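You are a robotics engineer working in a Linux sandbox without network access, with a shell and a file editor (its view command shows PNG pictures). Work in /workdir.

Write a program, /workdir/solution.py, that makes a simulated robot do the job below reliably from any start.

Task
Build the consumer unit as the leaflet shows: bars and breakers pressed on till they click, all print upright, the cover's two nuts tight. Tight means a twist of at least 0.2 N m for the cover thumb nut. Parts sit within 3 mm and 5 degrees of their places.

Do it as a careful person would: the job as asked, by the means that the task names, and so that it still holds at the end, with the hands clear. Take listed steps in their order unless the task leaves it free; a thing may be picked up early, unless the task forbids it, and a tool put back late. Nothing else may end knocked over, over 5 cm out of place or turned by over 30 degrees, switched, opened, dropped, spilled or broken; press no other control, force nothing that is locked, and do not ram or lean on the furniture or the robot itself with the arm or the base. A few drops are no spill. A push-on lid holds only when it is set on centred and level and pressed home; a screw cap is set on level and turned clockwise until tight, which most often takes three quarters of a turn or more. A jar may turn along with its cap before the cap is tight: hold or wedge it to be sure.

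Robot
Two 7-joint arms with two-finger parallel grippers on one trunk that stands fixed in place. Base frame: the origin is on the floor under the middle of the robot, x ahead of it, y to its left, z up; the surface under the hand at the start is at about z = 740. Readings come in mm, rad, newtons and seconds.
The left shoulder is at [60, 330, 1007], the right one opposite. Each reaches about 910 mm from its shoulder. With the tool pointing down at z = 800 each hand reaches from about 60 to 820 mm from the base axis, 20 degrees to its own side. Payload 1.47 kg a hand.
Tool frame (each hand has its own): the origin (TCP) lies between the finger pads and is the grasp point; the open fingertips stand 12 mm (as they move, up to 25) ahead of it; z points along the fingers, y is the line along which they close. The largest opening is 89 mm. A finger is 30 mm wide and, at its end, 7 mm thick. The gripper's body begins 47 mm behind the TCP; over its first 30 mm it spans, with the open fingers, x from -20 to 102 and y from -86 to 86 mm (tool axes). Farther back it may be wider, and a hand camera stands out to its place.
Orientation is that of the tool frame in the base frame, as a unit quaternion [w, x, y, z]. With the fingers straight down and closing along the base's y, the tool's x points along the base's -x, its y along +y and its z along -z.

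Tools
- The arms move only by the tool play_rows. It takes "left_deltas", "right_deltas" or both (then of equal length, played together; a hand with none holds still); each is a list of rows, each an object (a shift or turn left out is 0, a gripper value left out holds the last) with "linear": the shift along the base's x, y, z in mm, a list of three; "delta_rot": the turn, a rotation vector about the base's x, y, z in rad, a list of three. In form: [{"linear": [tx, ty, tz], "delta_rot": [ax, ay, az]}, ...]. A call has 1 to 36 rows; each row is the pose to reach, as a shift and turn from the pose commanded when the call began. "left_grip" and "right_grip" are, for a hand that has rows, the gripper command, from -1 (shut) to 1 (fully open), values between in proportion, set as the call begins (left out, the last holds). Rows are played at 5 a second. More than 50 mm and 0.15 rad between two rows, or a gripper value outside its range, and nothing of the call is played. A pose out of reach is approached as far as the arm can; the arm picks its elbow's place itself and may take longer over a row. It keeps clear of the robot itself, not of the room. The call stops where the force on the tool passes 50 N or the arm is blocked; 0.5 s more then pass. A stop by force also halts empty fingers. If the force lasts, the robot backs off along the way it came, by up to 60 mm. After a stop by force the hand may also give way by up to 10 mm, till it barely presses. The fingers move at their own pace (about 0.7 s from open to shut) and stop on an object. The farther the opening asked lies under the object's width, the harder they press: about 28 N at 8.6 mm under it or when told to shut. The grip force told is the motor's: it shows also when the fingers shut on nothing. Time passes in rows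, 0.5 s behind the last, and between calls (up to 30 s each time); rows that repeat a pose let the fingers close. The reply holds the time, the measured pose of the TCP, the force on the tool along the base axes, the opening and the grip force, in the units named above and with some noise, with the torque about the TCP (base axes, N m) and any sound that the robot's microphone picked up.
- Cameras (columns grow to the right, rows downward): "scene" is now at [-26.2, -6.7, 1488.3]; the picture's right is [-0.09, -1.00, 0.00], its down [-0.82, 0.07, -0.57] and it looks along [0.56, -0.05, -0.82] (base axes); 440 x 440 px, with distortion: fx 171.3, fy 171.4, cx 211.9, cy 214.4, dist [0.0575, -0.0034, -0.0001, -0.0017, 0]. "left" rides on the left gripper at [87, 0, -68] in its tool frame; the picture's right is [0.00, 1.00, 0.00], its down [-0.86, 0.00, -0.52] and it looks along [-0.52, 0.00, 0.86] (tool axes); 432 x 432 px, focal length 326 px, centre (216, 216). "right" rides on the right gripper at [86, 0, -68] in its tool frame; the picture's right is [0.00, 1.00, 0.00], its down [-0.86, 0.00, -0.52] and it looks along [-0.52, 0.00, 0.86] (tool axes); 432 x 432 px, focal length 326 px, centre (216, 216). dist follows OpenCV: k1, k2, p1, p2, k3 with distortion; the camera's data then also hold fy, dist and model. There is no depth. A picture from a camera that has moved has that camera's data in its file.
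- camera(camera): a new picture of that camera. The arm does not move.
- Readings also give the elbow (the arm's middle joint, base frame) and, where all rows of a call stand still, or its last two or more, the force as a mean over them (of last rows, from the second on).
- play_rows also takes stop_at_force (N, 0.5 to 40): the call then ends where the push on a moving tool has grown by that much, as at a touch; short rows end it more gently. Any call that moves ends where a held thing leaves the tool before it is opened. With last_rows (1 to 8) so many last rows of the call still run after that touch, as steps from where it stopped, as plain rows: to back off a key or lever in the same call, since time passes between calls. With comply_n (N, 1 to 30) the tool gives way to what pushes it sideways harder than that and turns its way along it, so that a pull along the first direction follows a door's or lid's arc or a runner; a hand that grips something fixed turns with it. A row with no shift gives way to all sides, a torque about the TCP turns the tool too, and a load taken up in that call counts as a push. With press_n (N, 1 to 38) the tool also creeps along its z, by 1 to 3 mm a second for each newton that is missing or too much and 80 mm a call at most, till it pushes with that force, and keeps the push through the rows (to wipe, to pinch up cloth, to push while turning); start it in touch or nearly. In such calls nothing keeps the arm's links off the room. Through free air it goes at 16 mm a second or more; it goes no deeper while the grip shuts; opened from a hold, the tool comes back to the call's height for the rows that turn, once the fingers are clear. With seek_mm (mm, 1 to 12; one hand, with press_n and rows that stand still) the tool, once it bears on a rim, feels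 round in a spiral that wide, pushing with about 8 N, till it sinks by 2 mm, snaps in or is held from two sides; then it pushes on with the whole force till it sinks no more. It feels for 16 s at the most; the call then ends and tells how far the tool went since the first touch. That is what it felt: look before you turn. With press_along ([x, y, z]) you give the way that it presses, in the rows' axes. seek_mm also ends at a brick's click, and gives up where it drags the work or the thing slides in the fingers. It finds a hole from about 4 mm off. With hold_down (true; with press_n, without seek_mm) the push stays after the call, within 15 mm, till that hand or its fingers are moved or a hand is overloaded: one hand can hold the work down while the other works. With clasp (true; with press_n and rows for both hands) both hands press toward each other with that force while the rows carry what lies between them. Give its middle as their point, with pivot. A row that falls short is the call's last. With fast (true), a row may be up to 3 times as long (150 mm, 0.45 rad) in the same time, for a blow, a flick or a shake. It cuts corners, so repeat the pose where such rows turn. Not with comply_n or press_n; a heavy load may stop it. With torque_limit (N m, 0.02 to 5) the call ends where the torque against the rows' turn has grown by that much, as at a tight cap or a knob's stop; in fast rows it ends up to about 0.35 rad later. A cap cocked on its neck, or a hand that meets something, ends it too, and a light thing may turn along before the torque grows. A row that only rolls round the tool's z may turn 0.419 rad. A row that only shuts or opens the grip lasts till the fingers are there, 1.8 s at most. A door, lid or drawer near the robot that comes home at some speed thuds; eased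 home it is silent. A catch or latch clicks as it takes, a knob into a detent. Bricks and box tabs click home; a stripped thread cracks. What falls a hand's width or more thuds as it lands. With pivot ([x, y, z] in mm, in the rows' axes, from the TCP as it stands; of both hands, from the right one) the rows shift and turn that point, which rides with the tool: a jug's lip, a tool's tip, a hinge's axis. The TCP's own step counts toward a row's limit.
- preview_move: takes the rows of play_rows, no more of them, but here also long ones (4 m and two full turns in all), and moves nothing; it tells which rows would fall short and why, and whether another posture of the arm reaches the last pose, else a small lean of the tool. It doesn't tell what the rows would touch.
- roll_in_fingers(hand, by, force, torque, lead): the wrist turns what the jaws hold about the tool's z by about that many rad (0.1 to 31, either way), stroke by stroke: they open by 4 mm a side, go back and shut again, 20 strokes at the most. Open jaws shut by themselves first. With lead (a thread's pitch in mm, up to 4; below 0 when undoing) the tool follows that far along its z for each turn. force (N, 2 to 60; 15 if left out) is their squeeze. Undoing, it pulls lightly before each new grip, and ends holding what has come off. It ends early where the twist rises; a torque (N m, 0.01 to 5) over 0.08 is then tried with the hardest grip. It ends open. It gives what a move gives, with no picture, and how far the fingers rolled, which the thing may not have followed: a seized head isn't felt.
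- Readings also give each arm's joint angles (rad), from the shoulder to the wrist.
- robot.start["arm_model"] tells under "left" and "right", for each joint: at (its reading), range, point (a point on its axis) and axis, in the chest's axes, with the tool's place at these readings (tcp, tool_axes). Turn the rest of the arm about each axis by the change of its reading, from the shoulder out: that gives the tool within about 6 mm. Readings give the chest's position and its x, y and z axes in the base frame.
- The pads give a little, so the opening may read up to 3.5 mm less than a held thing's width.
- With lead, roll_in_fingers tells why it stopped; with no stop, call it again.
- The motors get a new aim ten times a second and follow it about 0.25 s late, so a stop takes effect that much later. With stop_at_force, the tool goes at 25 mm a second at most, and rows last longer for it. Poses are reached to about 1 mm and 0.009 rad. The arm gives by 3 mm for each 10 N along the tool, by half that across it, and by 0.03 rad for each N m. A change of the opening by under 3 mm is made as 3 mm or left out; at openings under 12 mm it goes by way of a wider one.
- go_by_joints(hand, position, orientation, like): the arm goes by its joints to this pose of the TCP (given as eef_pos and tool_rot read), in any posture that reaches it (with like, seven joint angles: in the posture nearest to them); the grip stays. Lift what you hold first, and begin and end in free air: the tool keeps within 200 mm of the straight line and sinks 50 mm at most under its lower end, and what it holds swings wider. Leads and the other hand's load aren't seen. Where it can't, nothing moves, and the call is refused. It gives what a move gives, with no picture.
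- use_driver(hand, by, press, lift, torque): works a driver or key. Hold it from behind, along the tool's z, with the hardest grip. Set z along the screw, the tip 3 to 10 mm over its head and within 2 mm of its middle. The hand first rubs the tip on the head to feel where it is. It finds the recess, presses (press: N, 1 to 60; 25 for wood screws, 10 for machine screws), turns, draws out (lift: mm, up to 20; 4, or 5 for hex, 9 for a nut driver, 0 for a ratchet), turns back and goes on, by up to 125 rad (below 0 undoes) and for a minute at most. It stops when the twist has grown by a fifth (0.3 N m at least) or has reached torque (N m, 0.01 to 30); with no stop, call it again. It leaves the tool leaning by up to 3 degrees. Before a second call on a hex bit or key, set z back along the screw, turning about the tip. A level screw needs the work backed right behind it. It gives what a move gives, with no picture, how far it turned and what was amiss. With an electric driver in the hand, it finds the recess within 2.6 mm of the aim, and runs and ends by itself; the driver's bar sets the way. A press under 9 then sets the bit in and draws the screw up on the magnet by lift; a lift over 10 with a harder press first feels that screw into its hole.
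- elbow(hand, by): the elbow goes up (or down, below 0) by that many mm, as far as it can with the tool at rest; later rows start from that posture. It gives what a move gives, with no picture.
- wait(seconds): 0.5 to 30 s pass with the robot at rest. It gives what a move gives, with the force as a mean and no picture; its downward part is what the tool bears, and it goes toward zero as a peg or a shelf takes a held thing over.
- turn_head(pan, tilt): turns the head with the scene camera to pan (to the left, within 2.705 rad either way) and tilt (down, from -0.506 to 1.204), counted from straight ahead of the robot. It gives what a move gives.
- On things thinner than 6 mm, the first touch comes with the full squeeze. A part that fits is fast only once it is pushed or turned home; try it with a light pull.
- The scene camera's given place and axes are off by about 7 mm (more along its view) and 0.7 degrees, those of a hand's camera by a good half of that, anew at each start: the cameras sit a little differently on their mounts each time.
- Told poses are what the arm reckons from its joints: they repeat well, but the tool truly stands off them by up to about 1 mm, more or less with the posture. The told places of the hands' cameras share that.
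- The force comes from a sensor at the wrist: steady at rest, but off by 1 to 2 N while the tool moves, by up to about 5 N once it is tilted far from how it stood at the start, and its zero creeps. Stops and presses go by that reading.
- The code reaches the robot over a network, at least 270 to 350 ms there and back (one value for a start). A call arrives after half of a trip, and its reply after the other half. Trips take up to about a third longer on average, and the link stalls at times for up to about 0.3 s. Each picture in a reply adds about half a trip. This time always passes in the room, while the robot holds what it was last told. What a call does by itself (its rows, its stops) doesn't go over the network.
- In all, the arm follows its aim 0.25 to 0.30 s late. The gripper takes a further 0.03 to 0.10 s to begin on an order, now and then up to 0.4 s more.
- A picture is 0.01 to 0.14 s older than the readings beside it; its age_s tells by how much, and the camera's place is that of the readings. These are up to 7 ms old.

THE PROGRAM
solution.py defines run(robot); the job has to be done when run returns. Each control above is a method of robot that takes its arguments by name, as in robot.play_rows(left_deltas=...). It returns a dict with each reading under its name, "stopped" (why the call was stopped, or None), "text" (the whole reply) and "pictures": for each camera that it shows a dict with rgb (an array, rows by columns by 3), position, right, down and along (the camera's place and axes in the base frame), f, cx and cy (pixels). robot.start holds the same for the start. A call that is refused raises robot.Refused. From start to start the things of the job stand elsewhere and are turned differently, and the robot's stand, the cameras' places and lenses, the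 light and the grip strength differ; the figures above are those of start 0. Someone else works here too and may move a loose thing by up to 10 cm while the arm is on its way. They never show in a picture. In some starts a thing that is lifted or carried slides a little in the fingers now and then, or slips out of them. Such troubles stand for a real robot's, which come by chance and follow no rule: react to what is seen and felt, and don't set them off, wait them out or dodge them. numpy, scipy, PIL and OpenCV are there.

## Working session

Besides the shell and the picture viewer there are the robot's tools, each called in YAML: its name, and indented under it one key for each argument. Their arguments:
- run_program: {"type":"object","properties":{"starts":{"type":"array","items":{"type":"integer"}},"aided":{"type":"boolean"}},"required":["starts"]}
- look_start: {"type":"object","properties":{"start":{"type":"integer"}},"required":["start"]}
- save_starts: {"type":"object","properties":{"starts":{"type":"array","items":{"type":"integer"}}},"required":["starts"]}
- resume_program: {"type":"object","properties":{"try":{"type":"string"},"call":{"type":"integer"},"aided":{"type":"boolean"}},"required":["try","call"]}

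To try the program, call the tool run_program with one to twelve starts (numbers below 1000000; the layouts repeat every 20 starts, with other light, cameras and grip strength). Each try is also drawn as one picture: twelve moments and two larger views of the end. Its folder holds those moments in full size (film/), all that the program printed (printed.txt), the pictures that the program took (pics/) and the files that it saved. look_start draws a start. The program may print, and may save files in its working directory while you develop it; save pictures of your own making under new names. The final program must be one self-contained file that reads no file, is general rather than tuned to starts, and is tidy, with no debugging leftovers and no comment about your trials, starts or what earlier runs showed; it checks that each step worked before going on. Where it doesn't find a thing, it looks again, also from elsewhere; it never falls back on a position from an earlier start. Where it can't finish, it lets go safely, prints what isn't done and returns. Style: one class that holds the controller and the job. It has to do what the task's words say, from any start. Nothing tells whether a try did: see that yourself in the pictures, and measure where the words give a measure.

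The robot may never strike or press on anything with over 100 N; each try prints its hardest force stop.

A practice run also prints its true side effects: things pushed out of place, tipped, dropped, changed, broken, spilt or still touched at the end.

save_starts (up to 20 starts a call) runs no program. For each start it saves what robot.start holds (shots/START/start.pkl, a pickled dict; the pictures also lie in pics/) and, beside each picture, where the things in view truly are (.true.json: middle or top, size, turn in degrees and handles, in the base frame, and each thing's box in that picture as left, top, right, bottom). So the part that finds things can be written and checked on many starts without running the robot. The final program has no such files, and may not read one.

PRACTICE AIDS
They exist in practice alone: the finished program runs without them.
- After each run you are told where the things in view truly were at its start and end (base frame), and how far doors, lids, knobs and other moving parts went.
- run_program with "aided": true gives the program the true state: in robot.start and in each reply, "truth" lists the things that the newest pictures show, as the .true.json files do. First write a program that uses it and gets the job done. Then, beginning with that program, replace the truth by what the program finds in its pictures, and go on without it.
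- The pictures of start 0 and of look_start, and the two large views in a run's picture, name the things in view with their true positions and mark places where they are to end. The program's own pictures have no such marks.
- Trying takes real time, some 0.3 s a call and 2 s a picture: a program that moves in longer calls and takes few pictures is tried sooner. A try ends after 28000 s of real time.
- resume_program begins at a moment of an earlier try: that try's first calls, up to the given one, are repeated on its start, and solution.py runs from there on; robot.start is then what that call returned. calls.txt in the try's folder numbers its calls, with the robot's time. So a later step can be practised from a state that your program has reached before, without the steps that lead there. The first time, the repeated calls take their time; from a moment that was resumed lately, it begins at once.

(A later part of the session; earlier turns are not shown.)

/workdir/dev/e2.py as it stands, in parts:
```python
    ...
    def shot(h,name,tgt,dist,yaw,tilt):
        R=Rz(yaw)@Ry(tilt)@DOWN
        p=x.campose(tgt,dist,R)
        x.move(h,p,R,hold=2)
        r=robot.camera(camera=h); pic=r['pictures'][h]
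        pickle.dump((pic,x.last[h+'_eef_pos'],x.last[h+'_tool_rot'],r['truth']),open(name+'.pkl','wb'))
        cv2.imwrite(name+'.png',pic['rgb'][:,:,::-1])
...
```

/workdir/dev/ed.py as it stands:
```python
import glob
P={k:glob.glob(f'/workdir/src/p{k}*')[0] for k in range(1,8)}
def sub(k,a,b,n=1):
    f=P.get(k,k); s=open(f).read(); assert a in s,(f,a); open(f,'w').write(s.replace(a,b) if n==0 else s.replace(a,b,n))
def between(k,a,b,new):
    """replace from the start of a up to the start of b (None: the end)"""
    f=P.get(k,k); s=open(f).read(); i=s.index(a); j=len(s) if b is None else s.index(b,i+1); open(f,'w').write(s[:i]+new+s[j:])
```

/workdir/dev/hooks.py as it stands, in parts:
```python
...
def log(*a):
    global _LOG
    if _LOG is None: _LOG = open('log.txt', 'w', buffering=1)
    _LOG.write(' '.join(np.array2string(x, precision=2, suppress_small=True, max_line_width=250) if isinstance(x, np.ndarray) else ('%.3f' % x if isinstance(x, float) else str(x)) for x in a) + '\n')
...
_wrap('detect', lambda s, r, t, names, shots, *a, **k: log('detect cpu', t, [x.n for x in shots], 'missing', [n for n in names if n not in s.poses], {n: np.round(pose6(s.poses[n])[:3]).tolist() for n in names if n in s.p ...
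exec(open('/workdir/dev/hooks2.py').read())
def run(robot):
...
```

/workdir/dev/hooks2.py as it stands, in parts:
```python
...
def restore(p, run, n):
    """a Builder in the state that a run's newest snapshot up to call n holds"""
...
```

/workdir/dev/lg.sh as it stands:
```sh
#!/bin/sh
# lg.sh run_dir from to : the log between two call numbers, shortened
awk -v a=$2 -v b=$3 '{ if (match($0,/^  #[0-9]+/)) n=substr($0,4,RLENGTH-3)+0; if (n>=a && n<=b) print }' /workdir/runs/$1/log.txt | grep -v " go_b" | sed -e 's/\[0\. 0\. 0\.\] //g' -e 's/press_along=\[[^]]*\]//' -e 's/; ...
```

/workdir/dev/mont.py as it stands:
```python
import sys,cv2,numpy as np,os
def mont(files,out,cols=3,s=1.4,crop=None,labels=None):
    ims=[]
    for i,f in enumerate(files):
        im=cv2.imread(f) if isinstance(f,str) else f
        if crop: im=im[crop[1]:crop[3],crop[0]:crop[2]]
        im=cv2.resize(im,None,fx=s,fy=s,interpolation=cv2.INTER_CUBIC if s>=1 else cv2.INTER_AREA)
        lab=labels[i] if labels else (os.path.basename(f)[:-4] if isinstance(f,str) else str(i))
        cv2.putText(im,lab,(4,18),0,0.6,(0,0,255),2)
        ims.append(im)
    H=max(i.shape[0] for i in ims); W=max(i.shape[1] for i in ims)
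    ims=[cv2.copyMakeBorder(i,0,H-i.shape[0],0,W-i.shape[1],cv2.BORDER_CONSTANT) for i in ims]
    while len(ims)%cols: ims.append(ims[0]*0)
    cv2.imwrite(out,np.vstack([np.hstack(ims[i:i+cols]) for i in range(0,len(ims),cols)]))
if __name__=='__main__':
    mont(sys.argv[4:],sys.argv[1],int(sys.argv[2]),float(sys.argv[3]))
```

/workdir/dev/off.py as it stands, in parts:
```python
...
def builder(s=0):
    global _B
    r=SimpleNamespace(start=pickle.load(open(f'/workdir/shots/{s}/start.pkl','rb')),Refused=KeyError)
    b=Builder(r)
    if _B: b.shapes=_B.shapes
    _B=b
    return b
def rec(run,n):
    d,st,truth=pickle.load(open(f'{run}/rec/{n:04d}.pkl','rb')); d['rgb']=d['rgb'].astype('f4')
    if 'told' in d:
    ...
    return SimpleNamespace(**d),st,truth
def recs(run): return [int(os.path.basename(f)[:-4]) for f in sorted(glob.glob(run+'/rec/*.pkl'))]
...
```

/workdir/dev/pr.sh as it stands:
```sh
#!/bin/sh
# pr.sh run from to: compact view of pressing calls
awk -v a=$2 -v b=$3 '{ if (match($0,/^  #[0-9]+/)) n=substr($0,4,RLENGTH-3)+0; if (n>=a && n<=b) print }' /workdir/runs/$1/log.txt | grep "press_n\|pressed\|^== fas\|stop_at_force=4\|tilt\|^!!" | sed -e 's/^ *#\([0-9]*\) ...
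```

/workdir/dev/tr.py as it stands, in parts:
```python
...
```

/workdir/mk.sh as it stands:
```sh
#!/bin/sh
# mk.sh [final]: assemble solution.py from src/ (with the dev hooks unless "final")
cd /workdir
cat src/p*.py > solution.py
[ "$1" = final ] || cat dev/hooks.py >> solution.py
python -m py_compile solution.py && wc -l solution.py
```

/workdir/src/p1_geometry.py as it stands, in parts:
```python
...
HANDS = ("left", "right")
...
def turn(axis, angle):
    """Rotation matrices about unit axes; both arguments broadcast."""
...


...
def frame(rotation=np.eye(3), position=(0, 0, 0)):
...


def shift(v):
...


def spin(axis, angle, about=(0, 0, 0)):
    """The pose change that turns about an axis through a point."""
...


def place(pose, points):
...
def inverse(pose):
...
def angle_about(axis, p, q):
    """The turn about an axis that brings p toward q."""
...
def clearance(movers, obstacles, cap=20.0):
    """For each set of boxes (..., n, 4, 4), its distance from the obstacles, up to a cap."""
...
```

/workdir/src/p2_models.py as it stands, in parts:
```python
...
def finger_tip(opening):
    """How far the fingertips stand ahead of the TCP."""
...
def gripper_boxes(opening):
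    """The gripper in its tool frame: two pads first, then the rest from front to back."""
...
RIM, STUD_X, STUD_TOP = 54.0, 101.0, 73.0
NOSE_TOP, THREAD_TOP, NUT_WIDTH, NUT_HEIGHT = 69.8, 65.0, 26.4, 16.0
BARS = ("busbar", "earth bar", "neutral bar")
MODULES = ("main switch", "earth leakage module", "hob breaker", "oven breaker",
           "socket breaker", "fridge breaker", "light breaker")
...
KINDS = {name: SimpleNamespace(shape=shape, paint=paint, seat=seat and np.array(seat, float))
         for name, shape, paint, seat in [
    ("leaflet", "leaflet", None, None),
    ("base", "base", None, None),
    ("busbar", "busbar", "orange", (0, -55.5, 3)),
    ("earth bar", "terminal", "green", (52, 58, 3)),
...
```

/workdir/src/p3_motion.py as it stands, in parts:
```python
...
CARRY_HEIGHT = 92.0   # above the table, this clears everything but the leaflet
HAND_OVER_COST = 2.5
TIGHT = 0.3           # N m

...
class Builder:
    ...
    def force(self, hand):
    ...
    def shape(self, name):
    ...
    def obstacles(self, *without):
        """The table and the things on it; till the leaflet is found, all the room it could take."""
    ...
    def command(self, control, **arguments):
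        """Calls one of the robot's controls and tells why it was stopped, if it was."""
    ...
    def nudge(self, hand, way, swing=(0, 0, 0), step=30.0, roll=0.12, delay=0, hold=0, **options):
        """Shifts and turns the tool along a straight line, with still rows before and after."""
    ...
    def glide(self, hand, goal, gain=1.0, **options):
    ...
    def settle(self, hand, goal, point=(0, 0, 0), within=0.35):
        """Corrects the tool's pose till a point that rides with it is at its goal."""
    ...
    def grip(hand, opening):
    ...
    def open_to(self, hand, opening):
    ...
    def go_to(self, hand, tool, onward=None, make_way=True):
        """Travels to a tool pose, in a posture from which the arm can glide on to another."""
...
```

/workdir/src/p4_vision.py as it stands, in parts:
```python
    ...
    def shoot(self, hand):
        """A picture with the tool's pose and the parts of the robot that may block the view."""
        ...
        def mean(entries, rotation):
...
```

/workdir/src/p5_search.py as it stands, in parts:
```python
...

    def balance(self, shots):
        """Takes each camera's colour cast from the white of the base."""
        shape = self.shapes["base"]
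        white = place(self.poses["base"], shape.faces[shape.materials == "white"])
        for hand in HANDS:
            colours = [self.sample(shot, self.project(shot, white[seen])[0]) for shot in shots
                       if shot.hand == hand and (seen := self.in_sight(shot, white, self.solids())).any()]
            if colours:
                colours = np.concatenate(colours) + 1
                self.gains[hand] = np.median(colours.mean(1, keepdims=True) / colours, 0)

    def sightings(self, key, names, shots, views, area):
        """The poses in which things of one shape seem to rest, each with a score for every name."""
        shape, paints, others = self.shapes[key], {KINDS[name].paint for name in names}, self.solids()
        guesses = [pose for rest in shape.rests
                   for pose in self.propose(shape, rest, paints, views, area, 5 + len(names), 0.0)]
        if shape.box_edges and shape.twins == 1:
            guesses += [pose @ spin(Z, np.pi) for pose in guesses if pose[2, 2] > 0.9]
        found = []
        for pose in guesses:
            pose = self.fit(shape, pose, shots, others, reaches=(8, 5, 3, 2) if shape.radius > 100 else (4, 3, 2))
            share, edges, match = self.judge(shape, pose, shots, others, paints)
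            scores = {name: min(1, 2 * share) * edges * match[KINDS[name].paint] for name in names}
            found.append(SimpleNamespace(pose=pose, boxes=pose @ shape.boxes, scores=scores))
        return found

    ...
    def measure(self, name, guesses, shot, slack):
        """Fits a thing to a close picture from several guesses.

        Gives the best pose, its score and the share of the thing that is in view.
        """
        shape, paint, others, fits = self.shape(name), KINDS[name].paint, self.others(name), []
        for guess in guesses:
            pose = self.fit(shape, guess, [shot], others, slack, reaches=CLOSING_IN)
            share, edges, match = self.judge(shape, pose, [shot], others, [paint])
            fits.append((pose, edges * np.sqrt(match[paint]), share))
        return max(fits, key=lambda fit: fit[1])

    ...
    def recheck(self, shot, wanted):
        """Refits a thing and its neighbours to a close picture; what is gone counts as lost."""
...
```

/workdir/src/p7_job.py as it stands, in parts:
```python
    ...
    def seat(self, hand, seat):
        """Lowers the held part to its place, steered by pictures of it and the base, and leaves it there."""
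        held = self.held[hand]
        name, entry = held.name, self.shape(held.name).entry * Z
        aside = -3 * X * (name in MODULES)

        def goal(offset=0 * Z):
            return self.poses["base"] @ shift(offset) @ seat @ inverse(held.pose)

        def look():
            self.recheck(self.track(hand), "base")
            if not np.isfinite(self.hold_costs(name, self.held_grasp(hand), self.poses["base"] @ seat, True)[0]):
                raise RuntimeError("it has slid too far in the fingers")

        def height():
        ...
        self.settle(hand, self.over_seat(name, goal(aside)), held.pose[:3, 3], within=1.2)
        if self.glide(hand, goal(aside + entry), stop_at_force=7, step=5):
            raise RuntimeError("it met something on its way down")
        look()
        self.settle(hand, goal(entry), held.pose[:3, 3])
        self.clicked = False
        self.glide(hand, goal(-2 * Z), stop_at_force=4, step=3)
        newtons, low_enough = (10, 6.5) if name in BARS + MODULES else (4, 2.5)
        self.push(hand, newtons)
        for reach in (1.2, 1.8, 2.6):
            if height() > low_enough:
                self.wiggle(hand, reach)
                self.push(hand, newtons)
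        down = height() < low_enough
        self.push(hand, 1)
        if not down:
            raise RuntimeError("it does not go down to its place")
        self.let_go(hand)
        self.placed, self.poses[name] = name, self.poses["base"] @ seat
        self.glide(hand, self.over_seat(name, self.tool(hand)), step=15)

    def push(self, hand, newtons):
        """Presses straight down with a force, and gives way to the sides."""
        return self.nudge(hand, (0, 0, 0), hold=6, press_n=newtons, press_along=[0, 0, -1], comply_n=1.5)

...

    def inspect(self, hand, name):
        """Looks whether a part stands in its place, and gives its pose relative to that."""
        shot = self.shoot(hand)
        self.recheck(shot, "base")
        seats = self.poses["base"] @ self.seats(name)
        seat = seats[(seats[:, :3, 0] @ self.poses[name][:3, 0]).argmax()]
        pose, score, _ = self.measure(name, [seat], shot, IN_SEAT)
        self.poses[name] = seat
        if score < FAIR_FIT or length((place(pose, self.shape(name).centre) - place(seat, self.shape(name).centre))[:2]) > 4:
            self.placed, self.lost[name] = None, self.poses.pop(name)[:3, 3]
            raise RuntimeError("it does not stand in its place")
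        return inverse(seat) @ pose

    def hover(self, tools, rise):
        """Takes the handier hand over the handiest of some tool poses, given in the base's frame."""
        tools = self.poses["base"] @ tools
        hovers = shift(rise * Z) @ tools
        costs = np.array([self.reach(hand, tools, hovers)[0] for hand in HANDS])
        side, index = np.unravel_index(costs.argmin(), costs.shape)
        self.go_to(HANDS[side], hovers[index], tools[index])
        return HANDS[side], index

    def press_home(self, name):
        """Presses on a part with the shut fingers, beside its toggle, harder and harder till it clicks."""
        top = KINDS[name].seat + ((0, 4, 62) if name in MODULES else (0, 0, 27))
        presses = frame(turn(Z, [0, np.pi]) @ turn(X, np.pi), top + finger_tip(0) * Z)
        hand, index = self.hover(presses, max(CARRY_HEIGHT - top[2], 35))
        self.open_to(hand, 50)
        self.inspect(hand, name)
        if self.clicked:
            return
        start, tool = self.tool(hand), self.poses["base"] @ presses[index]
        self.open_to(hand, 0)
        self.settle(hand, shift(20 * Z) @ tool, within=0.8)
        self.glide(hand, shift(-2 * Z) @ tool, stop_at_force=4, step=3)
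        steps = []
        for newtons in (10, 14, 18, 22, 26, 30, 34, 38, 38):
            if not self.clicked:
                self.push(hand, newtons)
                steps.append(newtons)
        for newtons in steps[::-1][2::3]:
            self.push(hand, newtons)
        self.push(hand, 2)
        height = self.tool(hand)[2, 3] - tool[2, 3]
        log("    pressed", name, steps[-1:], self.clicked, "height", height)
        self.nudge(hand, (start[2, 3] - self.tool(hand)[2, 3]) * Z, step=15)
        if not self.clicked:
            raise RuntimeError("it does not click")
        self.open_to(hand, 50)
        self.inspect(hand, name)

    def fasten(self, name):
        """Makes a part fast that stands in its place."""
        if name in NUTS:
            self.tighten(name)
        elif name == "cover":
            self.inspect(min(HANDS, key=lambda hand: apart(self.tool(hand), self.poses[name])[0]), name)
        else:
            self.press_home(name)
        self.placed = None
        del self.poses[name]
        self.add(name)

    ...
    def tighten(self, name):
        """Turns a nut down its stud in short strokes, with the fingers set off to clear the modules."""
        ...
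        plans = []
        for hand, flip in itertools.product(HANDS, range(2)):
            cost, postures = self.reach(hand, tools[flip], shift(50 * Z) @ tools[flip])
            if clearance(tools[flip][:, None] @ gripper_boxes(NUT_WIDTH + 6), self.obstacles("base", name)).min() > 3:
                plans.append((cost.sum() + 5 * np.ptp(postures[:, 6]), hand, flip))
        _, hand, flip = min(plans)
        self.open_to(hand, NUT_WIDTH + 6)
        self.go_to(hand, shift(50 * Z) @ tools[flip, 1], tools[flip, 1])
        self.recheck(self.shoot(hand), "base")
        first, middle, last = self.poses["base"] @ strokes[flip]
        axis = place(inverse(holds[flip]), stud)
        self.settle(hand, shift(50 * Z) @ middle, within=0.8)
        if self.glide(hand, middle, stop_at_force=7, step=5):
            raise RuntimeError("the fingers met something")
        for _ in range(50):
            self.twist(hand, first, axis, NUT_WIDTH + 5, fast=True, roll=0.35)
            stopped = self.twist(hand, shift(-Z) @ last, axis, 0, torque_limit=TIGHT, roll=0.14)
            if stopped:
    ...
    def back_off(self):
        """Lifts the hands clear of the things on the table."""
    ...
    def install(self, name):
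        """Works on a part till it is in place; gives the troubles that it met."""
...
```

View /tmp/m.png

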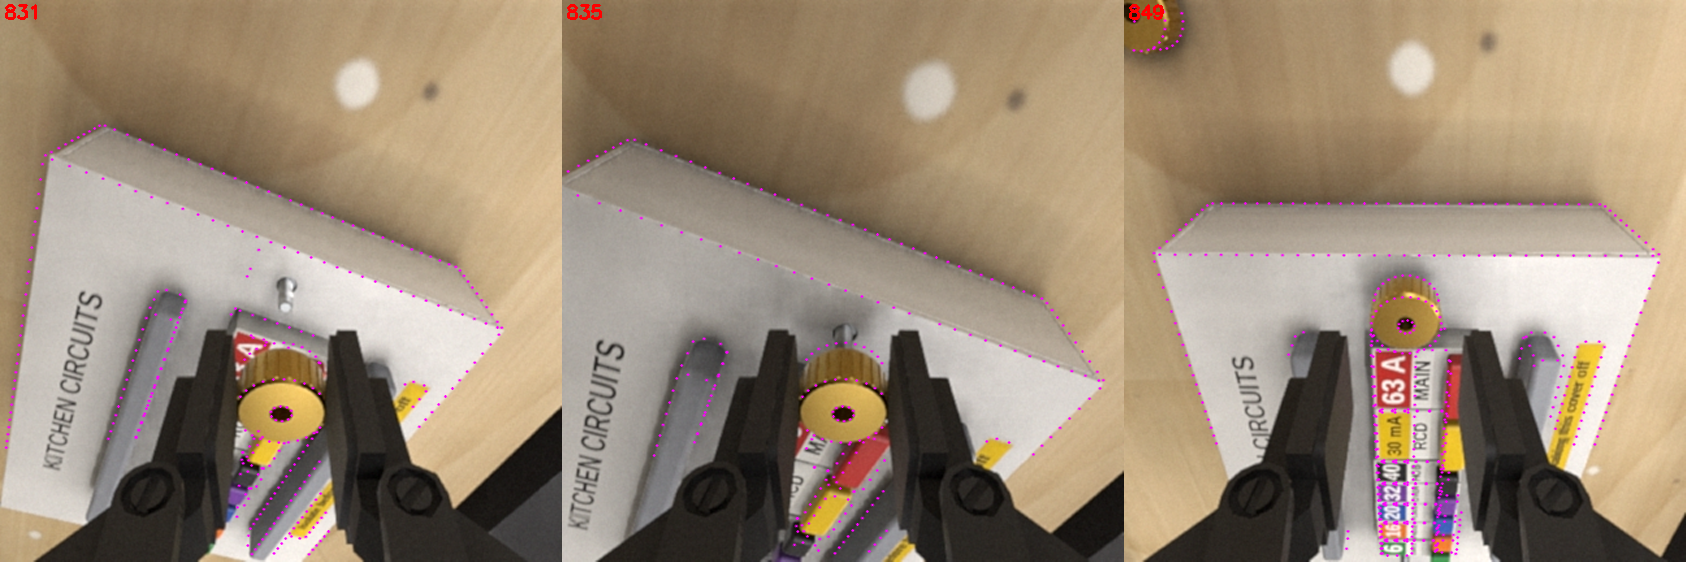

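```bash
cd /workdir
cat > /tmp/e.py <<'E'
import sys; sys.path.insert(0,'/workdir/dev')
from ed import *
sub(2,'69.8, 65.0, 26.4','69.8, 63.0, 26.4')
between(7,'    def push(self, hand, newtons):','    def inspect(','''    def push(self, hand, newtons, way=(0, 0, 0), **options):
        """Presses straight down with a force while the tool shifts sideways."""
        self.nudge(hand, way, step=0.7, hold=5, press_n=newtons, press_along=[0, 0, -1], **options)

    def wiggle(self, hand, newtons, reach, twist=0.0, pivot=(0, 0, 0)):
        """Moves the tool to and fro while it presses down, so that a part goes in where it fits."""
        waves = reach * np.sin(np.outer(np.arange(1, 37) * np.pi / 18, (3, 4, 5)))
        rows = [{"linear": [x, y, 0], "delta_rot": [0, 0, twist * arc]} for x, y, arc in waves.tolist()]
        self.command("play_rows", **{hand + "_deltas": rows}, press_n=newtons, press_along=[0, 0, -1],
                     pivot=[float(v) for v in pivot])

    def press_till_click(self, hand, tool):
        """Presses harder and harder, and steers against the arm's give so that the part stays upright."""
        at_rest, drift, steered = self.force(hand), np.zeros(3), np.zeros(3)
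        self.glide(hand, shift(-2 * Z) @ tool, stop_at_force=4, step=3)
        for newtons in (6, 10, 14, 18, 22, 26, 30, 34, 38):
            miss = (tool[:3, 3] - self.tool(hand)[:3, 3] + GIVE * (self.force(hand) - at_rest)) * (1, 1, 0)
            drift += 0.4 * miss * (newtons > 6)
            steered += miss + drift
            self.push(hand, newtons, miss + drift)
            if self.clicked:
                break
        for reach in (1.2, 2.2):
            if not self.clicked:
                self.wiggle(hand, newtons, reach)
        if not self.clicked:
            self.nudge(hand, 0.15 * steered - 4 * Z, step=0.5, hold=2)
        log("    pressed", newtons, self.clicked, "height", self.tool(hand)[2, 3] - tool[2, 3])
        for share in (2 / 3, 1 / 3, 0.05):
            self.push(hand, max(share * newtons, 1), -steered / 3)

''')
between(7,'        self.push(hand, newtons)\n        for reach in (1.2, 1.8','        if not down:','''        self.push(hand, newtons, comply_n=1.5)
        for reach in (1.2, 1.8, 2.6):
            if height() > low_enough:
                self.wiggle(hand, 4, reach, 1 / max(shape.radius, 80), self.tool(hand)[:3, :3] @ held.pose[:3, 3])
                self.push(hand, newtons, comply_n=1.5)
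        down = height() < low_enough
        self.push(hand, 1, comply_n=1.5)
''')
sub(7,'''        name, entry = held.name, self.shape(held.name).entry * Z
        aside = -3 * X * (name in MODULES)
''','''        name, shape = held.name, self.shape(held.name)
        entry, aside = shape.entry * Z, -3 * X * (name in MODULES)
''')
between(7,'    def press_home(self, name):','    def fasten(','''    def press_home(self, name):
        """Presses on a part with the shut fingers, beside its toggle, till it clicks."""
        top = KINDS[name].seat + ((0, 3, 62) if name in MODULES else (0, 0, 27))
        presses = frame(turn(Z, [0, np.pi]) @ turn(X, np.pi), top + finger_tip(0) * Z)
        rise = max(CARRY_HEIGHT - top[2], 35)
        hand, index = self.hover(presses, rise)
        self.open_to(hand, 50)
        self.inspect(hand, name)
        if not self.clicked:
            tool = self.poses["base"] @ presses[index]
            self.open_to(hand, 0)
            self.settle(hand, shift(20 * Z) @ tool, within=0.8)
            self.press_till_click(hand, tool)
            self.nudge(hand, rise * Z, step=15)
            self.open_to(hand, 50)
            self.inspect(hand, name)
        if not self.clicked:
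            raise RuntimeError("it does not click")

''')
sub(3,'TIGHT = 0.3 ','GIVE = 0.25           # mm that a hand gives way sideways for each newton\nTIGHT = 0.3 ')
sub(5,'fits.append((pose, edges * np.sqrt(match[paint]), share))','fits.append((pose, edges * (1 if name == "base" else np.sqrt(match[paint])), share))')
sub(7,'''        self.recheck(self.shoot(hand), "base")
        first, middle''','''        self.inspect(hand, name)
        first, middle''')
E
python /tmp/e.py
cat > dev/hooks3.py <<'E'
def dev_run(p):
    b = restore(p, '017_start42', 845)
    b.install('first nut')
E
./mk.sh
```

```text
1754 solution.py
```

resume_program:
  try: "017_start42"
  call: 845
  aided: true

```text
start 42: the program ran to its end; ended at 1720 s after 67 calls; force stops 1, the hardest at 50 N; side effects: none; picture: runs/019_start42/film.png
truly, at the start (base frame, mm): consumer unit base middle [441.0, -100.0, 776.0], turned -91.0 degrees; consumer unit cover middle [364.0, -413.0, 750.0], turned -101.0 degrees; neutral terminal bar middle [288.0, -61.0, 747.0], turned 87.0 degrees; earth terminal bar middle [247.0, 51.0, 747.0], turned 129.0 degrees; insulated busbar middle [233.0, -123.0, 746.0], turned 95.0 degrees; main switch module middle [378.0, 103.0, 758.0], turned 102.0 degrees; earth leakage module middle [421.0, 350.0, 758.0], turned -159.0 degrees; hob breaker module middle [233.0, 230.0, 749.0], turned -135.0 degrees; oven breaker module middle [434.0, 228.0, 749.0], turned 128.0 degrees; socket breaker module middle [496.0, 106.0, 749.0], turned -29.0 degrees; fridge breaker module middle [560.0, 220.0, 749.0], turned -10.0 degrees; light breaker module middle [350.0, 231.0, 749.0], turned 63.0 degrees; cover thumb nut middle [541.0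, -303.0, 748.0], turned 125.0 degrees; cover thumb nut middle [665.0, -326.0, 748.0], turned 133.0 degrees
truly, at the end (base frame, mm): consumer unit base middle [440.0, -101.0, 776.0], turned -91.0 degrees; consumer unit cover middle [441.0, -102.0, 804.0], turned -92.0 degrees; neutral terminal bar middle [500.0, -51.0, 757.0], turned -91.0 degrees; earth terminal bar middle [497.0, -154.0, 758.0], turned 88.0 degrees; insulated busbar middle [385.0, -100.0, 757.0], turned 89.0 degrees; main switch module middle [431.0, -164.0, 783.0], turned -92.0 degrees; earth leakage module middle [432.0, -128.0, 782.0], turned -92.0 degrees; hob breaker module middle [433.0, -101.0, 783.0], turned -91.0 degrees; oven breaker module middle [434.0, -83.0, 783.0], turned -91.0 degrees; socket breaker module middle [435.0, -65.0, 783.0], turned -91.0 degrees; fridge breaker module middle [435.0, -47.0, 783.0], turned -91.0 degrees; light breaker module middle [435.0, -29.0, 783.0], turned -91.0 degrees; cover thumb nut middle [541.0, -303.0, 748.0], turned 125.0 degrees; cover thumb nut middle [438.0, -202.0, 805.0], turned 169.0 degrees; leaflet middle [787.0, -47.0, 873.0], turned -98.0 degrees
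```

```bash
cd /workdir; W=230 dev/lg.sh 019_start42 845 999 | sed -e 's/pivot=\[[^]]*\]//' -e 's/50 N//' -e 's/right_grip=//' | awk 'NR<22 || NR%6<2 || /STOP|heard/' | tail -50
```

```text
 #846 t1525 r play 1x -0.27 -> [441.8, -210.5, 880.9] F [0.11, 0.14, -0.61] T [-0.02, -0.03, 0.01] w 30.700 
 #849 shot right
 measure base 1 score 0.623 share 0.593 moved [-0.06 0.44 -0.02 0. 0. -0.6 ]
 measure first nut 1 score 0.697 share 1.000 moved [ 1.36 0.18 0.71 2.42 -4.16 0.06]
 #850 t1530 r play 2x [-0.8 0. 0.4] [ 0.002 -0. -0.011] -> [437.4, -211.1, 879.1] F [0.2, 0.1, -0.6] T [-0.01, -0.02, -0.01] w 30.700 
 #851 t1533 r play 11x [ -0.2 0. -50.5] [ 0.003 -0. -0.001] stop_at_force=7 -> [437.1, -211.5, 827.7] F [0.3, 0.4, -0.4] T [-0.05, -0.01, 0.01] w 30.700 
 #852 t1535 r play 5x [0.1 0.4 0.9] [-0.007 -0.001 0.68 ]  -0.29 fast=True -> [443.9, -208.5, 829.0] F [0.0, 0.6, -0.7] T [-0.09, -0.02, 0.01] w 30.700 
 #853 t1539 r play 13x [-0.3 -0.5 -1.3] [ 0.003 -0.006 -1.36 ]  -1.0 torque_limit=0.3 -> [431.8, -208.2, 829.2] F [0.6, 1.9, 2.4] T [-0.03, -0.03, 0.04] w 26.700 
 #854 t1541 r play 7x [-0.8 -0.4 -0.5] [1.000e-03 2.000e-03 1.366e+00]  -0.29 fast=True -> [442.9, -209.2, 827.7] F [0.3, 0.5, -0.7] T [-0.06, 0.01, 0.01] w 31.900 
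 #855 t1545 r play 13x [ 0.8 0.2 -0.1] [-0.004 0.003 -1.372]  -1.0 torque_limit=0.3 -> [431.7, -208.4, 827.9] F [3.4, 3.9, -1.0] T [-0.05, -0.01, 0.03] w 26.400 
 #856 t1549 r play 7x [-0.7 -0.2 0.7] [-0.004 0.002 1.364]  -0.29 fast=True -> [442.8, -210.2, 828.0] F [0.5, 0.5, -0.9] T [-0.07, 0.03, 0.01] w 31.600 
 #857 t1552 r play 13x [ 0.7 1.1 -0.3] [ 1.000e-03 -2.000e-03 -1.353e+00]  -1.0 torque_limit=0.3 -> [431.4, -208.6, 828.5] F [3.3, -0.8, -0.7] T [-0.17, -0.17, -0.01] w 26.100 
 #858 t1555 r play 7x [-0.4 -0.1 0.2] [0.006 0.002 1.358]  -0.29 fast=True -> [442.9, -208.9, 827.7] F [0.3, 0.1, -1.0] T [0.0, 0.0, -0.02] w 31.300 
 #859 t1558 r play 13x [ 0.7 -0.1 -0.1] [-2.000e-03 -1.000e-03 -1.361e+00]  -1.0 torque_limit=0.3 -> [432.3, -207.8, 828.2] F [4.7, 3.1, -0.9] T [-0.03, 0.07, 0.02] w 25.500 
 #860 t1561 r play 7x [-1.3 -0.9 0.4] [ 0. -0. 1.355]  -0.29 fast=True -> [441.8, -209.6, 828.2] F [0.2, 0.2, -0.3] T [-0.03, 0.0, 0.01] w 31.900 
 #861 t1565 r play 13x [ 1.8 0.6 -0.6] [-0.004 -0.002 -1.361]  -1.0 torque_limit=0.3 -> [431.4, -208.4, 828.7] F [0.3, 1.3, 2.0] T [0.0, -0.02, 0.02] w 25.500 
 #862 t1568 r play 7x [-0.4 -0.2 -0. ] [ 2.000e-03 -1.000e-03 1.366e+00]  -0.29 fast=True -> [442.9, -209.7, 828.0] F [0.0, 0.0, -0.1] T [0.01, -0.04, 0.0] w 30.700 
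 #863 t1571 r play 13x [ 0.7 0.7 -0.4] [ 0. 0. -1.364]  -1.0 torque_limit=0.3 -> [431.1, -208.9, 827.8] F [-1.0, -1.5, 0.7] T [-0.08, 0.01, 0.02] w 26.400 
 #864 t1574 r play 7x [-0.2 0.3 0.9] [0.005 0. 1.371]  -0.29 fast=True -> [444.1, -208.3, 827.7] F [0.2, 0.5, -0.7] T [-0.06, -0.01, 0.01] w 31.600 
 #865 t1578 r play 13x [-0.5 -0.7 -0. ] [ 2.000e-03 1.000e-03 -1.368e+00]  -1.0 torque_limit=0.3 -> [431.6, -208.6, 828.0] F [1.9, 1.8, -0.8] T [-0.04, 0.0, -0.02] w 26.700 
 #866 t1580 r play 7x [-0.6 -0. 0.7] [ 1.000e-03 -3.000e-03 1.362e+00]  -0.29 fast=True -> [442.4, -208.9, 829.4] F [0.2, 0.2, -0.5] T [-0.01, 0.0, 0.0] w 31.600 
 #869 t1590 r play 13x [-0.2 0.6 0.2] [-1.000e-03 2.000e-03 -1.361e+00]  -1.0 torque_limit=0.3 -> [430.7, -209.2, 826.8] F [0.0, -1.3, -0.4] T [-0.01, 0.03, -0.01] w 26.400 
 #870 t1593 r play 7x [0.3 0.6 1.9] [3.00e-03 1.00e-03 1.36e+00]  -0.29 fast=True -> [443.9, -208.5, 829.5] F [0.0, 0.8, -0.4] T [-0.09, -0.05, 0.0] w 31.300 
 #875 t1609 r play 13x [ 0.8 0.3 -2.1] [-0.003 -0.004 -1.37 ]  -1.0 torque_limit=0.3 -> [431.3, -208.5, 829.7] F [-1.3, 0.8, 4.8] T [-0.04, 0.02, 0.05] w 26.400 
 #876 t1612 r play 7x [-0.4 -0.1 -1. ] [0.005 0. 1.369]  -0.29 fast=True -> [443.9, -209.5, 826.8] F [0.5, 0.3, -0.6] T [-0.03, 0.04, 0.01] w 31.600 
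 #881 t1629 r play 13x [ 0.3 -0.6 1.3] [ 2.000e-03 1.000e-03 -1.363e+00]  -1.0 torque_limit=0.3 -> [431.4, -208.4, 826.2] F [2.1, 3.8, -1.8] T [-0.03, 0.02, 0.03] w 26.400 
 #882 t1631 r play 7x [-0.4 -0.2 2.5] [1.000e-03 2.000e-03 1.362e+00]  -0.29 fast=True -> [443.6, -209.8, 830.0] F [-0.1, 0.4, -0.4] T [-0.06, -0.05, -0.01] w 31.300 
 #887 t1648 r play 13x [ 0.5 -0. -1.8] [ 3.000e-03 -1.000e-03 -1.361e+00]  -1.0 torque_limit=0.3 -> [431.1, -208.8, 829.6] F [-4.1, -2.7, 5.2] T [-0.02, 0.02, 0.04] w 26.400 
 #888 t1651 r play 7x [-0.1 0.2 -1. ] [-3.000e-03 -1.000e-03 1.364e+00]  -0.29 fast=True -> [444.0, -208.8, 826.6] F [0.4, 0.5, -0.9] T [-0.05, 0.01, 0.0] w 31.600 
 #893 t1667 r play 13x [0. 0.2 0.3] [-0.003 -0.004 -1.366]  -1.0 torque_limit=0.3 -> [430.6, -208.8, 827.2] F [1.8, -1.2, -0.2] T [0.0, 0.0, -0.04] w 26.400 
 #894 t1670 r play 7x [0.4 0.2 1.5] [0.004 0.003 1.364]  -0.29 fast=True -> [444.1, -208.3, 829.8] F [0.1, 0.4, -0.4] T [-0.04, -0.02, 0.01] w 31.300 
 #899 t1686 r play 13x [ 0.2 0.3 -2.5] [-0. -0.005 -1.366]  -1.0 torque_limit=0.3 -> [431.1, -208.9, 829.8] F [-2.6, -0.4, 5.0] T [0.01, 0.03, 0.03] w 26.700 
 #900 t1689 r play 7x [-0.1 0.3 -1.2] [-2.000e-03 1.000e-03 1.362e+00]  -0.29 fast=True -> [443.6, -209.1, 826.7] F [0.4, 0.2, -0.4] T [-0.01, 0.02, 0.0] w 31.600 
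 #905 t1707 r play 13x [-0.4 -0.6 0.5] [ 3.000e-03 -1.000e-03 -1.369e+00]  -1.0 torque_limit=0.3 -> [430.8, -208.8, 826.9] F [2.9, 1.4, -0.2] T [-0.07, -0.04, 0.01] w 26.100 
 #906 t1710 r play 7x [0.1 0.2 1.7] [-2.000e-03 1.000e-03 1.369e+00]  -0.29 fast=True -> [443.7, -209.7, 828.7] F [0.0, 0.3, -0.4] T [-0.04, -0.05, 0.02] w 31.300 
 #907 t1714 r play 13x [-0.1 0.7 -1.1] [-0. -0.005 -1.369]  -1.0 torque_limit=0.3 -> [432.7, -209.5, 828.5] F [0.2, -1.0, 0.6] T [0.05, -0.03, -0.2] w 25.500  | STOP13 the torque grew by the am
 #912 shot right
DONE first nut t 1719.6
```

```bash
cd /workdir; grep -n "#90[5-9]\|#91[0-2]" runs/019_start42/log.txt | cut -c1-420; sed -n '/def fasten/,/def back_off/p' src/p7*
```

```text
73:  #905 t1707 r play 13x [-0.4 -0.6  0.5] [ 3.000e-03 -1.000e-03 -1.369e+00] pivot=[-6.11  7.91 -0.03] right_grip=-1.0 torque_limit=0.3 -> [430.8, -208.8, 826.9] F [2.9, 1.4, -0.2] T [-0.07, -0.04, 0.01] w 26.100  stops so far: 1, the hardest at 50 N
74:  #906 t1710 r play 7x [0.1 0.2 1.7] [-2.000e-03  1.000e-03  1.369e+00] pivot=[6.59 7.52 0.02] right_grip=-0.29 fast=True -> [443.7, -209.7, 828.7] F [0.0, 0.3, -0.4] T [-0.04, -0.05, 0.02] w 31.300  stops so far: 1, the hardest at 50 N
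75:  #907 t1714 r play 13x [-0.1  0.7 -1.1] [-0.    -0.005 -1.369] pivot=[-6.11  7.91  0.  ] right_grip=-1.0 torque_limit=0.3 -> [432.7, -209.5, 828.5] F [0.2, -1.0, 0.6] T [0.05, -0.03, -0.2] w 25.500  stops so far: 1, the hardest at 50 N | stopped in row 13 (right hand): the torque grew by the amount asked; the commanded pose is now the measured one
76:  #908 t1715 r play 1x [0. 0. 0.] [0. 0. 0.] right_grip=-0.29 -> [432.6, -209.5, 828.5] F [0.21, 0.28, -0.51] T [-0.05, -0.02, -0.01] w 30.700  stops so far: 1, the hardest at 50 N
77:  #909 t1717 r play 7x [ 0.2 -0.4  0.2] [0.006 0.003 0.458] pivot=[ 4.69  8.83 -0.05] right_grip=-0.29 -> [437.3, -211.4, 828.3] F [0.0, 0.6, 0.0] T [-0.06, -0.03, 0.01] w 30.700  stops so far: 1, the hardest at 50 N
78:  #910 t1718 r play 2x [ 0.  0. 60.] [0. 0. 0.]  -> [437.3, -211.7, 888.5] F [0.5, 0.5, -0.8] T [-0.06, 0.03, 0.0] w 30.700  stops so far: 1, the hardest at 50 N
79:  #912 shot right
    def fasten(self, name):
        """Makes a part fast that stands in its place."""
        if name in NUTS:
            self.tighten(name)
        elif name == "cover":
            self.inspect(min(HANDS, key=lambda hand: apart(self.tool(hand), self.poses[name])[0]), name)
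        else:
            self.press_home(name)
        self.placed = None
        del self.poses[name]
        self.add(name)

    def add(self, name):
        self.done.append(name)
        self.shapes["base"] = base_shape([
            (KINDS[part].paint if material == "paint" else material, shift(KINDS[part].seat) @ b)
            for part in self.done if part not in NUTS for material, b in self.shape(part).parts])

    def tighten(self, name):
        """Turns a nut down its stud in short strokes, with the fingers set off to clear the modules."""
        half, outward = 0.68, np.sign(KINDS[name].seat[0]) * X
        stud = KINDS[name].seat * (1, 1, 0) + (RIM + 9.5 + finger_tip(NUT_WIDTH)) * Z
        holds = frame(turn(Z, [0, np.pi]) @ turn(X, np.pi), stud + 10 * outward)
        strokes = spin(Z, [half, 0, -half], stud) @ holds[:, None]
        tools = self.poses["base"] @ strokes
        plans = []
        for hand, flip in itertools.product(HANDS, range(2)):
            cost, postures = self.reach(hand, tools[flip], shift(50 * Z) @ tools[flip])
            if clearance(tools[flip][:, None] @ gripper_boxes(NUT_WIDTH + 6), self.obstacles("base", name)).min() > 3:
                plans.append((cost.sum() + 5 * np.ptp(postures[:, 6]), hand, flip))
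        _, hand, flip = min(plans)
        self.open_to(hand, NUT_WIDTH + 6)
        self.go_to(hand, shift(50 * Z) @ tools[flip, 1], tools[flip, 1])
        self.inspect(hand, name)
        first, middle, last = self.poses["base"] @ strokes[flip]
        axis = place(inverse(holds[flip]), stud)
        self.settle(hand, shift(50 * Z) @ middle, within=0.8)
        if self.glide(hand, middle, stop_at_force=7, step=5):
            raise RuntimeError("the fingers met something")
        for _ in range(50):
            self.twist(hand, first, axis, NUT_WIDTH + 5, fast=True, roll=0.35)
            stopped = self.twist(hand, shift(-Z) @ last, axis, 0, torque_limit=TIGHT, roll=0.14)
            if stopped:
                break
        self.open_to(hand, NUT_WIDTH + 5)
        self.twist(hand, middle, axis, NUT_WIDTH + 5)
        self.nudge(hand, 60 * Z)
        self.shoot(hand)

    def twist(self, hand, goal, point, opening, **options):
        """Sets the fingers, then turns the tool to a goal about a point that rides with it."""
        now = self.tool(hand)
        return self.nudge(hand, place(goal, point) - place(now, point), turn_vector(goal[:3, :3] @ now[:3, :3].T),
                          delay=3, pivot=(now[:3, :3] @ point).tolist(), **self.grip(hand, opening), **options)

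    def back_off(self):
```

```bash
cd /workdir
cat > /tmp/e.py <<'E'
import sys; sys.path.insert(0,'/workdir/dev')
from ed import *
# ---- tighten
between(7,'    def tighten(self, name):','    def back_off(self):','''    def tighten(self, name):
        """Turns a nut down its stud in short strokes, with the fingers set off to clear the modules."""
        stud = KINDS[name].seat * (1, 1, 0) + (RIM + 9.5 + finger_tip(NUT_WIDTH)) * Z
        holds = frame(turn(Z, [0, np.pi]) @ turn(X, np.pi), stud + 10 * np.sign(stud[0]) * X)
        hand, index = self.hover(spin(Z, [0, STROKE / 2, -STROKE / 2], stud) @ holds[:, None], 50, name)
        self.open_to(hand, NUT_WIDTH + 5)
        self.inspect(hand, name)
        middle, axis = self.poses["base"] @ holds[index], place(inverse(holds[index]), stud)

        def stroke(angle, sink, opening, **options):
            """Sets the fingers, then turns about the stud to an angle from the middle."""
            now = self.tool(hand)[:3, :3]
            swing = (angle + angle_about(Z, now[:, 1], middle[:3, 1])) * Z
            return self.nudge(hand, -sink * Z, swing, delay=3, pivot=(now @ axis).tolist(),
                              **self.grip(hand, opening), **options)

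        def twist():
            lever = self.tool(hand)[:3, :3] @ axis / 1000
            return self.state[hand + "_wrist_torque"][2] - np.cross(lever, self.force(hand))[2]

        def holds_twist():
            """Turns on in small steps, and tells whether the twist at rest has reached its mark."""
            slack = twist()
            for angle in STROKE / 2 - 0.04 * np.arange(1, 20):
                stroke(angle, 0, 0, hold=2)
                log("    twist", twist() - slack)
                if twist() - slack > TIGHT:
                    return True
            return False

        self.settle(hand, shift(50 * Z) @ middle, within=0.8)
        if self.glide(hand, middle, stop_at_force=7, step=5):
            raise RuntimeError("the fingers met something")
        snug = tight = False
        for count in range(45):
            stroke(STROKE / 2, -0.8 * (count > 0 and not snug), NUT_WIDTH + 5, fast=True, roll=0.35)
            if snug:
                tight, snug = holds_twist(), False
            else:
                snug = bool(stroke(-STROKE / 2, 0.8, 0, torque_limit=TIGHT, roll=0.14))
            if tight:
                break
        stroke(0, 0, NUT_WIDTH + 5)
        self.nudge(hand, 30 * Z, step=15)
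        top = self.feel(hand, self.poses["base"] @ shift((finger_tip(0) - finger_tip(NUT_WIDTH) + 6.5) * Z) @ holds[index])
        log("    nut top", top - self.table, "strokes", count)
        if not tight or top > self.table + RIM + 3 + NUT_HEIGHT + 2:
            raise RuntimeError("it does not turn down tight")

    def feel(self, hand, tool):
        """The height at which the shut fingers touch something on their way down to a pose."""
        start = self.tool(hand)
        self.open_to(hand, 0)
        self.glide(hand, tool, stop_at_force=4, step=3)
        height = self.tool(hand)[2, 3] - finger_tip(0)
        self.glide(hand, shift(20 * Z) @ start, step=15)
        return height

''')
between(7,'    def hover(self, tools, rise):','    def press_home(','''    def hover(self, choices, rise, name):
        """Takes a hand over the handiest of some series of tool poses at a part, given in the base's frame."""
        plans = []
        for hand, (index, tools) in itertools.product(HANDS, enumerate(self.poses["base"] @ choices)):
            cost, postures = self.reach(hand, tools, shift(rise * Z) @ tools)
            room = clearance(tools[:, None] @ gripper_boxes(NUT_WIDTH + 6), self.obstacles("base", name)).min()
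            plans.append((cost.mean() + 2 * np.ptp(postures[:, 6]) + 100 * (room < 3), hand, index))
        _, hand, index = min(plans)
        tool = self.poses["base"] @ choices[index, 0]
        self.go_to(hand, shift(rise * Z) @ tool, tool)
        return hand, index

''')
sub(7,'self.hover(presses, rise)','self.hover(presses[:, None], rise, name)')
sub(3,'TIGHT = 0.3           # N m','TIGHT = 0.3           # N m; half as much again as the nuts need\nSTROKE = 1.36         # how far the fingers can turn a nut without meeting the modules')
# ---- explore and search
between(5,'    def balance(self, shots):','    def sightings(','''    def balance(self, shots):
        """Takes each camera's colour cast from the whitest things that it shows."""
        for hand in {shot.hand for shot in shots}:
            colours = np.concatenate([shot.rgb[::4, ::4].reshape(-1, 3) for shot in shots if shot.hand == hand]) + 1
            colours = colours[(colours.max(1) < 250) & (colours.min(1) > 80)]
            pale = colours[colours[:, 2] / colours[:, 0] > np.percentile(colours[:, 2] / colours[:, 0], 85)]
            self.gains[hand] = np.median(pale.mean(1, keepdims=True) / pale, 0)

''')
E
cp src/p5_search.py /tmp/p5_old.py; python /tmp/e.py; cat dev/det.py; cat > /tmp/a.py <<'E'
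import sys; sys.path.insert(0,'/workdir/dev')
from off import *
for s in (40,41,42,43,44,45,46,47,48,49,53):
    run=[r for r in sorted(glob.glob(f'/workdir/runs/01[2-6]_start{s}')) if len(recs(r))>16][-1]; ns=recs(run)
    b=builder(); shots=[rec(run,n)[0] for n in ns[:8]]; st=rec(run,ns[16])[1]
    b.balance(shots)
    print(s,*[(np.round(st['gains'][h],3),np.round(b.gains[h]/st['gains'][h],3)) for h in HANDS])
E
python /tmp/a.py
```

```text
from off import *
import collections
TN={'busbar':'insulated busbar','earth bar':'earth terminal bar','neutral bar':'neutral terminal bar','cover':'consumer unit cover','base':'consumer unit base','leaflet':'leaflet','first nut':'cover thumb nut','second nut':'cover thumb nut','earth leakage module':'earth leakage module'}
def tname(n): return TN.get(n,n+' module')
b=builder()
def load(s):
    run=[r for r in sorted(glob.glob(f'/workdir/runs/*_start{s}')) if len(recs(r))>=16 and recs(r)[0]<10][-1]; ns=recs(run); R=[rec(run,k) for k in ns[:16]]
    b.__dict__.update(R[-1][1]); b.shapes['base']=base_shape(); shots=[r[0] for r in R]
    T={(t['name'],tuple(t['centre'])):t for r in R for t in r[2]}
    b.calibrate(shots); b.balance(shots); return shots,list(T.values())
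def err(name,pose,T):
    sh=b.shape(name); bx=pose@sh.boxes; lo=(bx[:,:3,3]-extent(bx)).min(0)
    bx=sh.boxes; c=place(pose,((bx[:,:3,3]-extent(bx)).min(0)+(bx[:,:3,3]+extent(bx)).max(0))/2)
    return min([length(c-t['centre']) for t in T if t['name']==tname(name)] or [0])
if __name__=='__main__':
  S=Builder.sightings; allf=[]
  def w(self,*a):
    r=S(self,*a); allf.extend((sc,n,x.pose) for x in r for n,sc in x.scores.items()); return r
  Builder.sightings=w
  COL=collections.defaultdict(list)
  for s in map(int,sys.argv[1:]):
    shots,T=load(s); allf.clear(); t=time.time()
    b.detect([n for n in KINDS if n!='base'],shots[:8],WORKSPACE); o='%d t%.0f '%(s,time.time()-t)
    for n in KINDS:
        if n in('base','second nut'): continue
        f=[(sc,err(n,p,T)) for sc,m,p in allf if m==n and clearance(p@b.shape(n).boxes,b.solids(*[k for k in KINDS if k==n or k not in('base','cover','leaflet')]))>-2.5]
        good=sorted([sc for sc,e in f if e<(12 if n=='leaflet' else 5)])[::-1]+[0,0]; bad=max([sc for sc,e in f if e>=(12 if n=='leaflet' else 5)]+[0])
        e=err(n,b.poses[n],T) if n in b.poses else -1
        o+=' %s%s %2.0f/%-2.0f'%('' if 0<=e<(12 if n=='leaflet' else 5) else '***',n[:2]+n.split()[-1][:1],100*good[1 if 'nut' in n else 0],100*bad)
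        if 0<=e<4:
            sh=b.shape(n); p=b.poses[n]; F=place(p,sh.faces); N=rotate(p[:3,:3],sh.normals)
            for shot in shots:
                seen=dot(unit(b.camera(shot)[:3,3]-F),N)>.35; seen[seen]=b.in_sight(shot,F[seen],b.solids())
                if seen.any():
                    c=b.balanced(shot,b.sample(shot,b.project(shot,F[seen])[0]))
                    for m,cc,nn in zip(sh.materials[seen],c,N[seen]): COL[KINDS[n].shape,KINDS[n].paint if m=='paint' else m,bool(nn[2]>.5)].append(cc)
    print(o)
  if os.environ.get('COL'):
    for k in sorted(COL):
        c=cv2.cvtColor(np.array(COL[k],'f4')[None],cv2.COLOR_RGB2HSV)[0]; c[:,0]=(c[:,0]+40)%360-40; print(*map(str,k),len(c),*[np.percentile(c[:,i],[5,25,50,75,95]).round(2 if i else 0) for i in range(3)])
40 (array([0.96, 1.  , 1.04], dtype=float32), array([1.01, 1.  , 0.99], dtype=float32)) (array([0.96, 1.  , 1.04], dtype=float32), array([1.01, 1.  , 0.99], dtype=float32))Traceback (most recent call last):
  File "/tmp/a.py", line 4, in <module>
    run=[r for r in sorted(glob.glob(f'/workdir/runs/01[2-6]_start{s}')) if len(recs(r))>16][-1]; ns=recs(run)
        ~~~~~~~~~~~~~~~~~~~~~~~~~~~~~~~~~~~~~~~~~~~~~~~~~~~~~~~~~~~~~~~~~~~~~~~~~~~~~~~~~~~~^^^^
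IndexError: list index out of range
```

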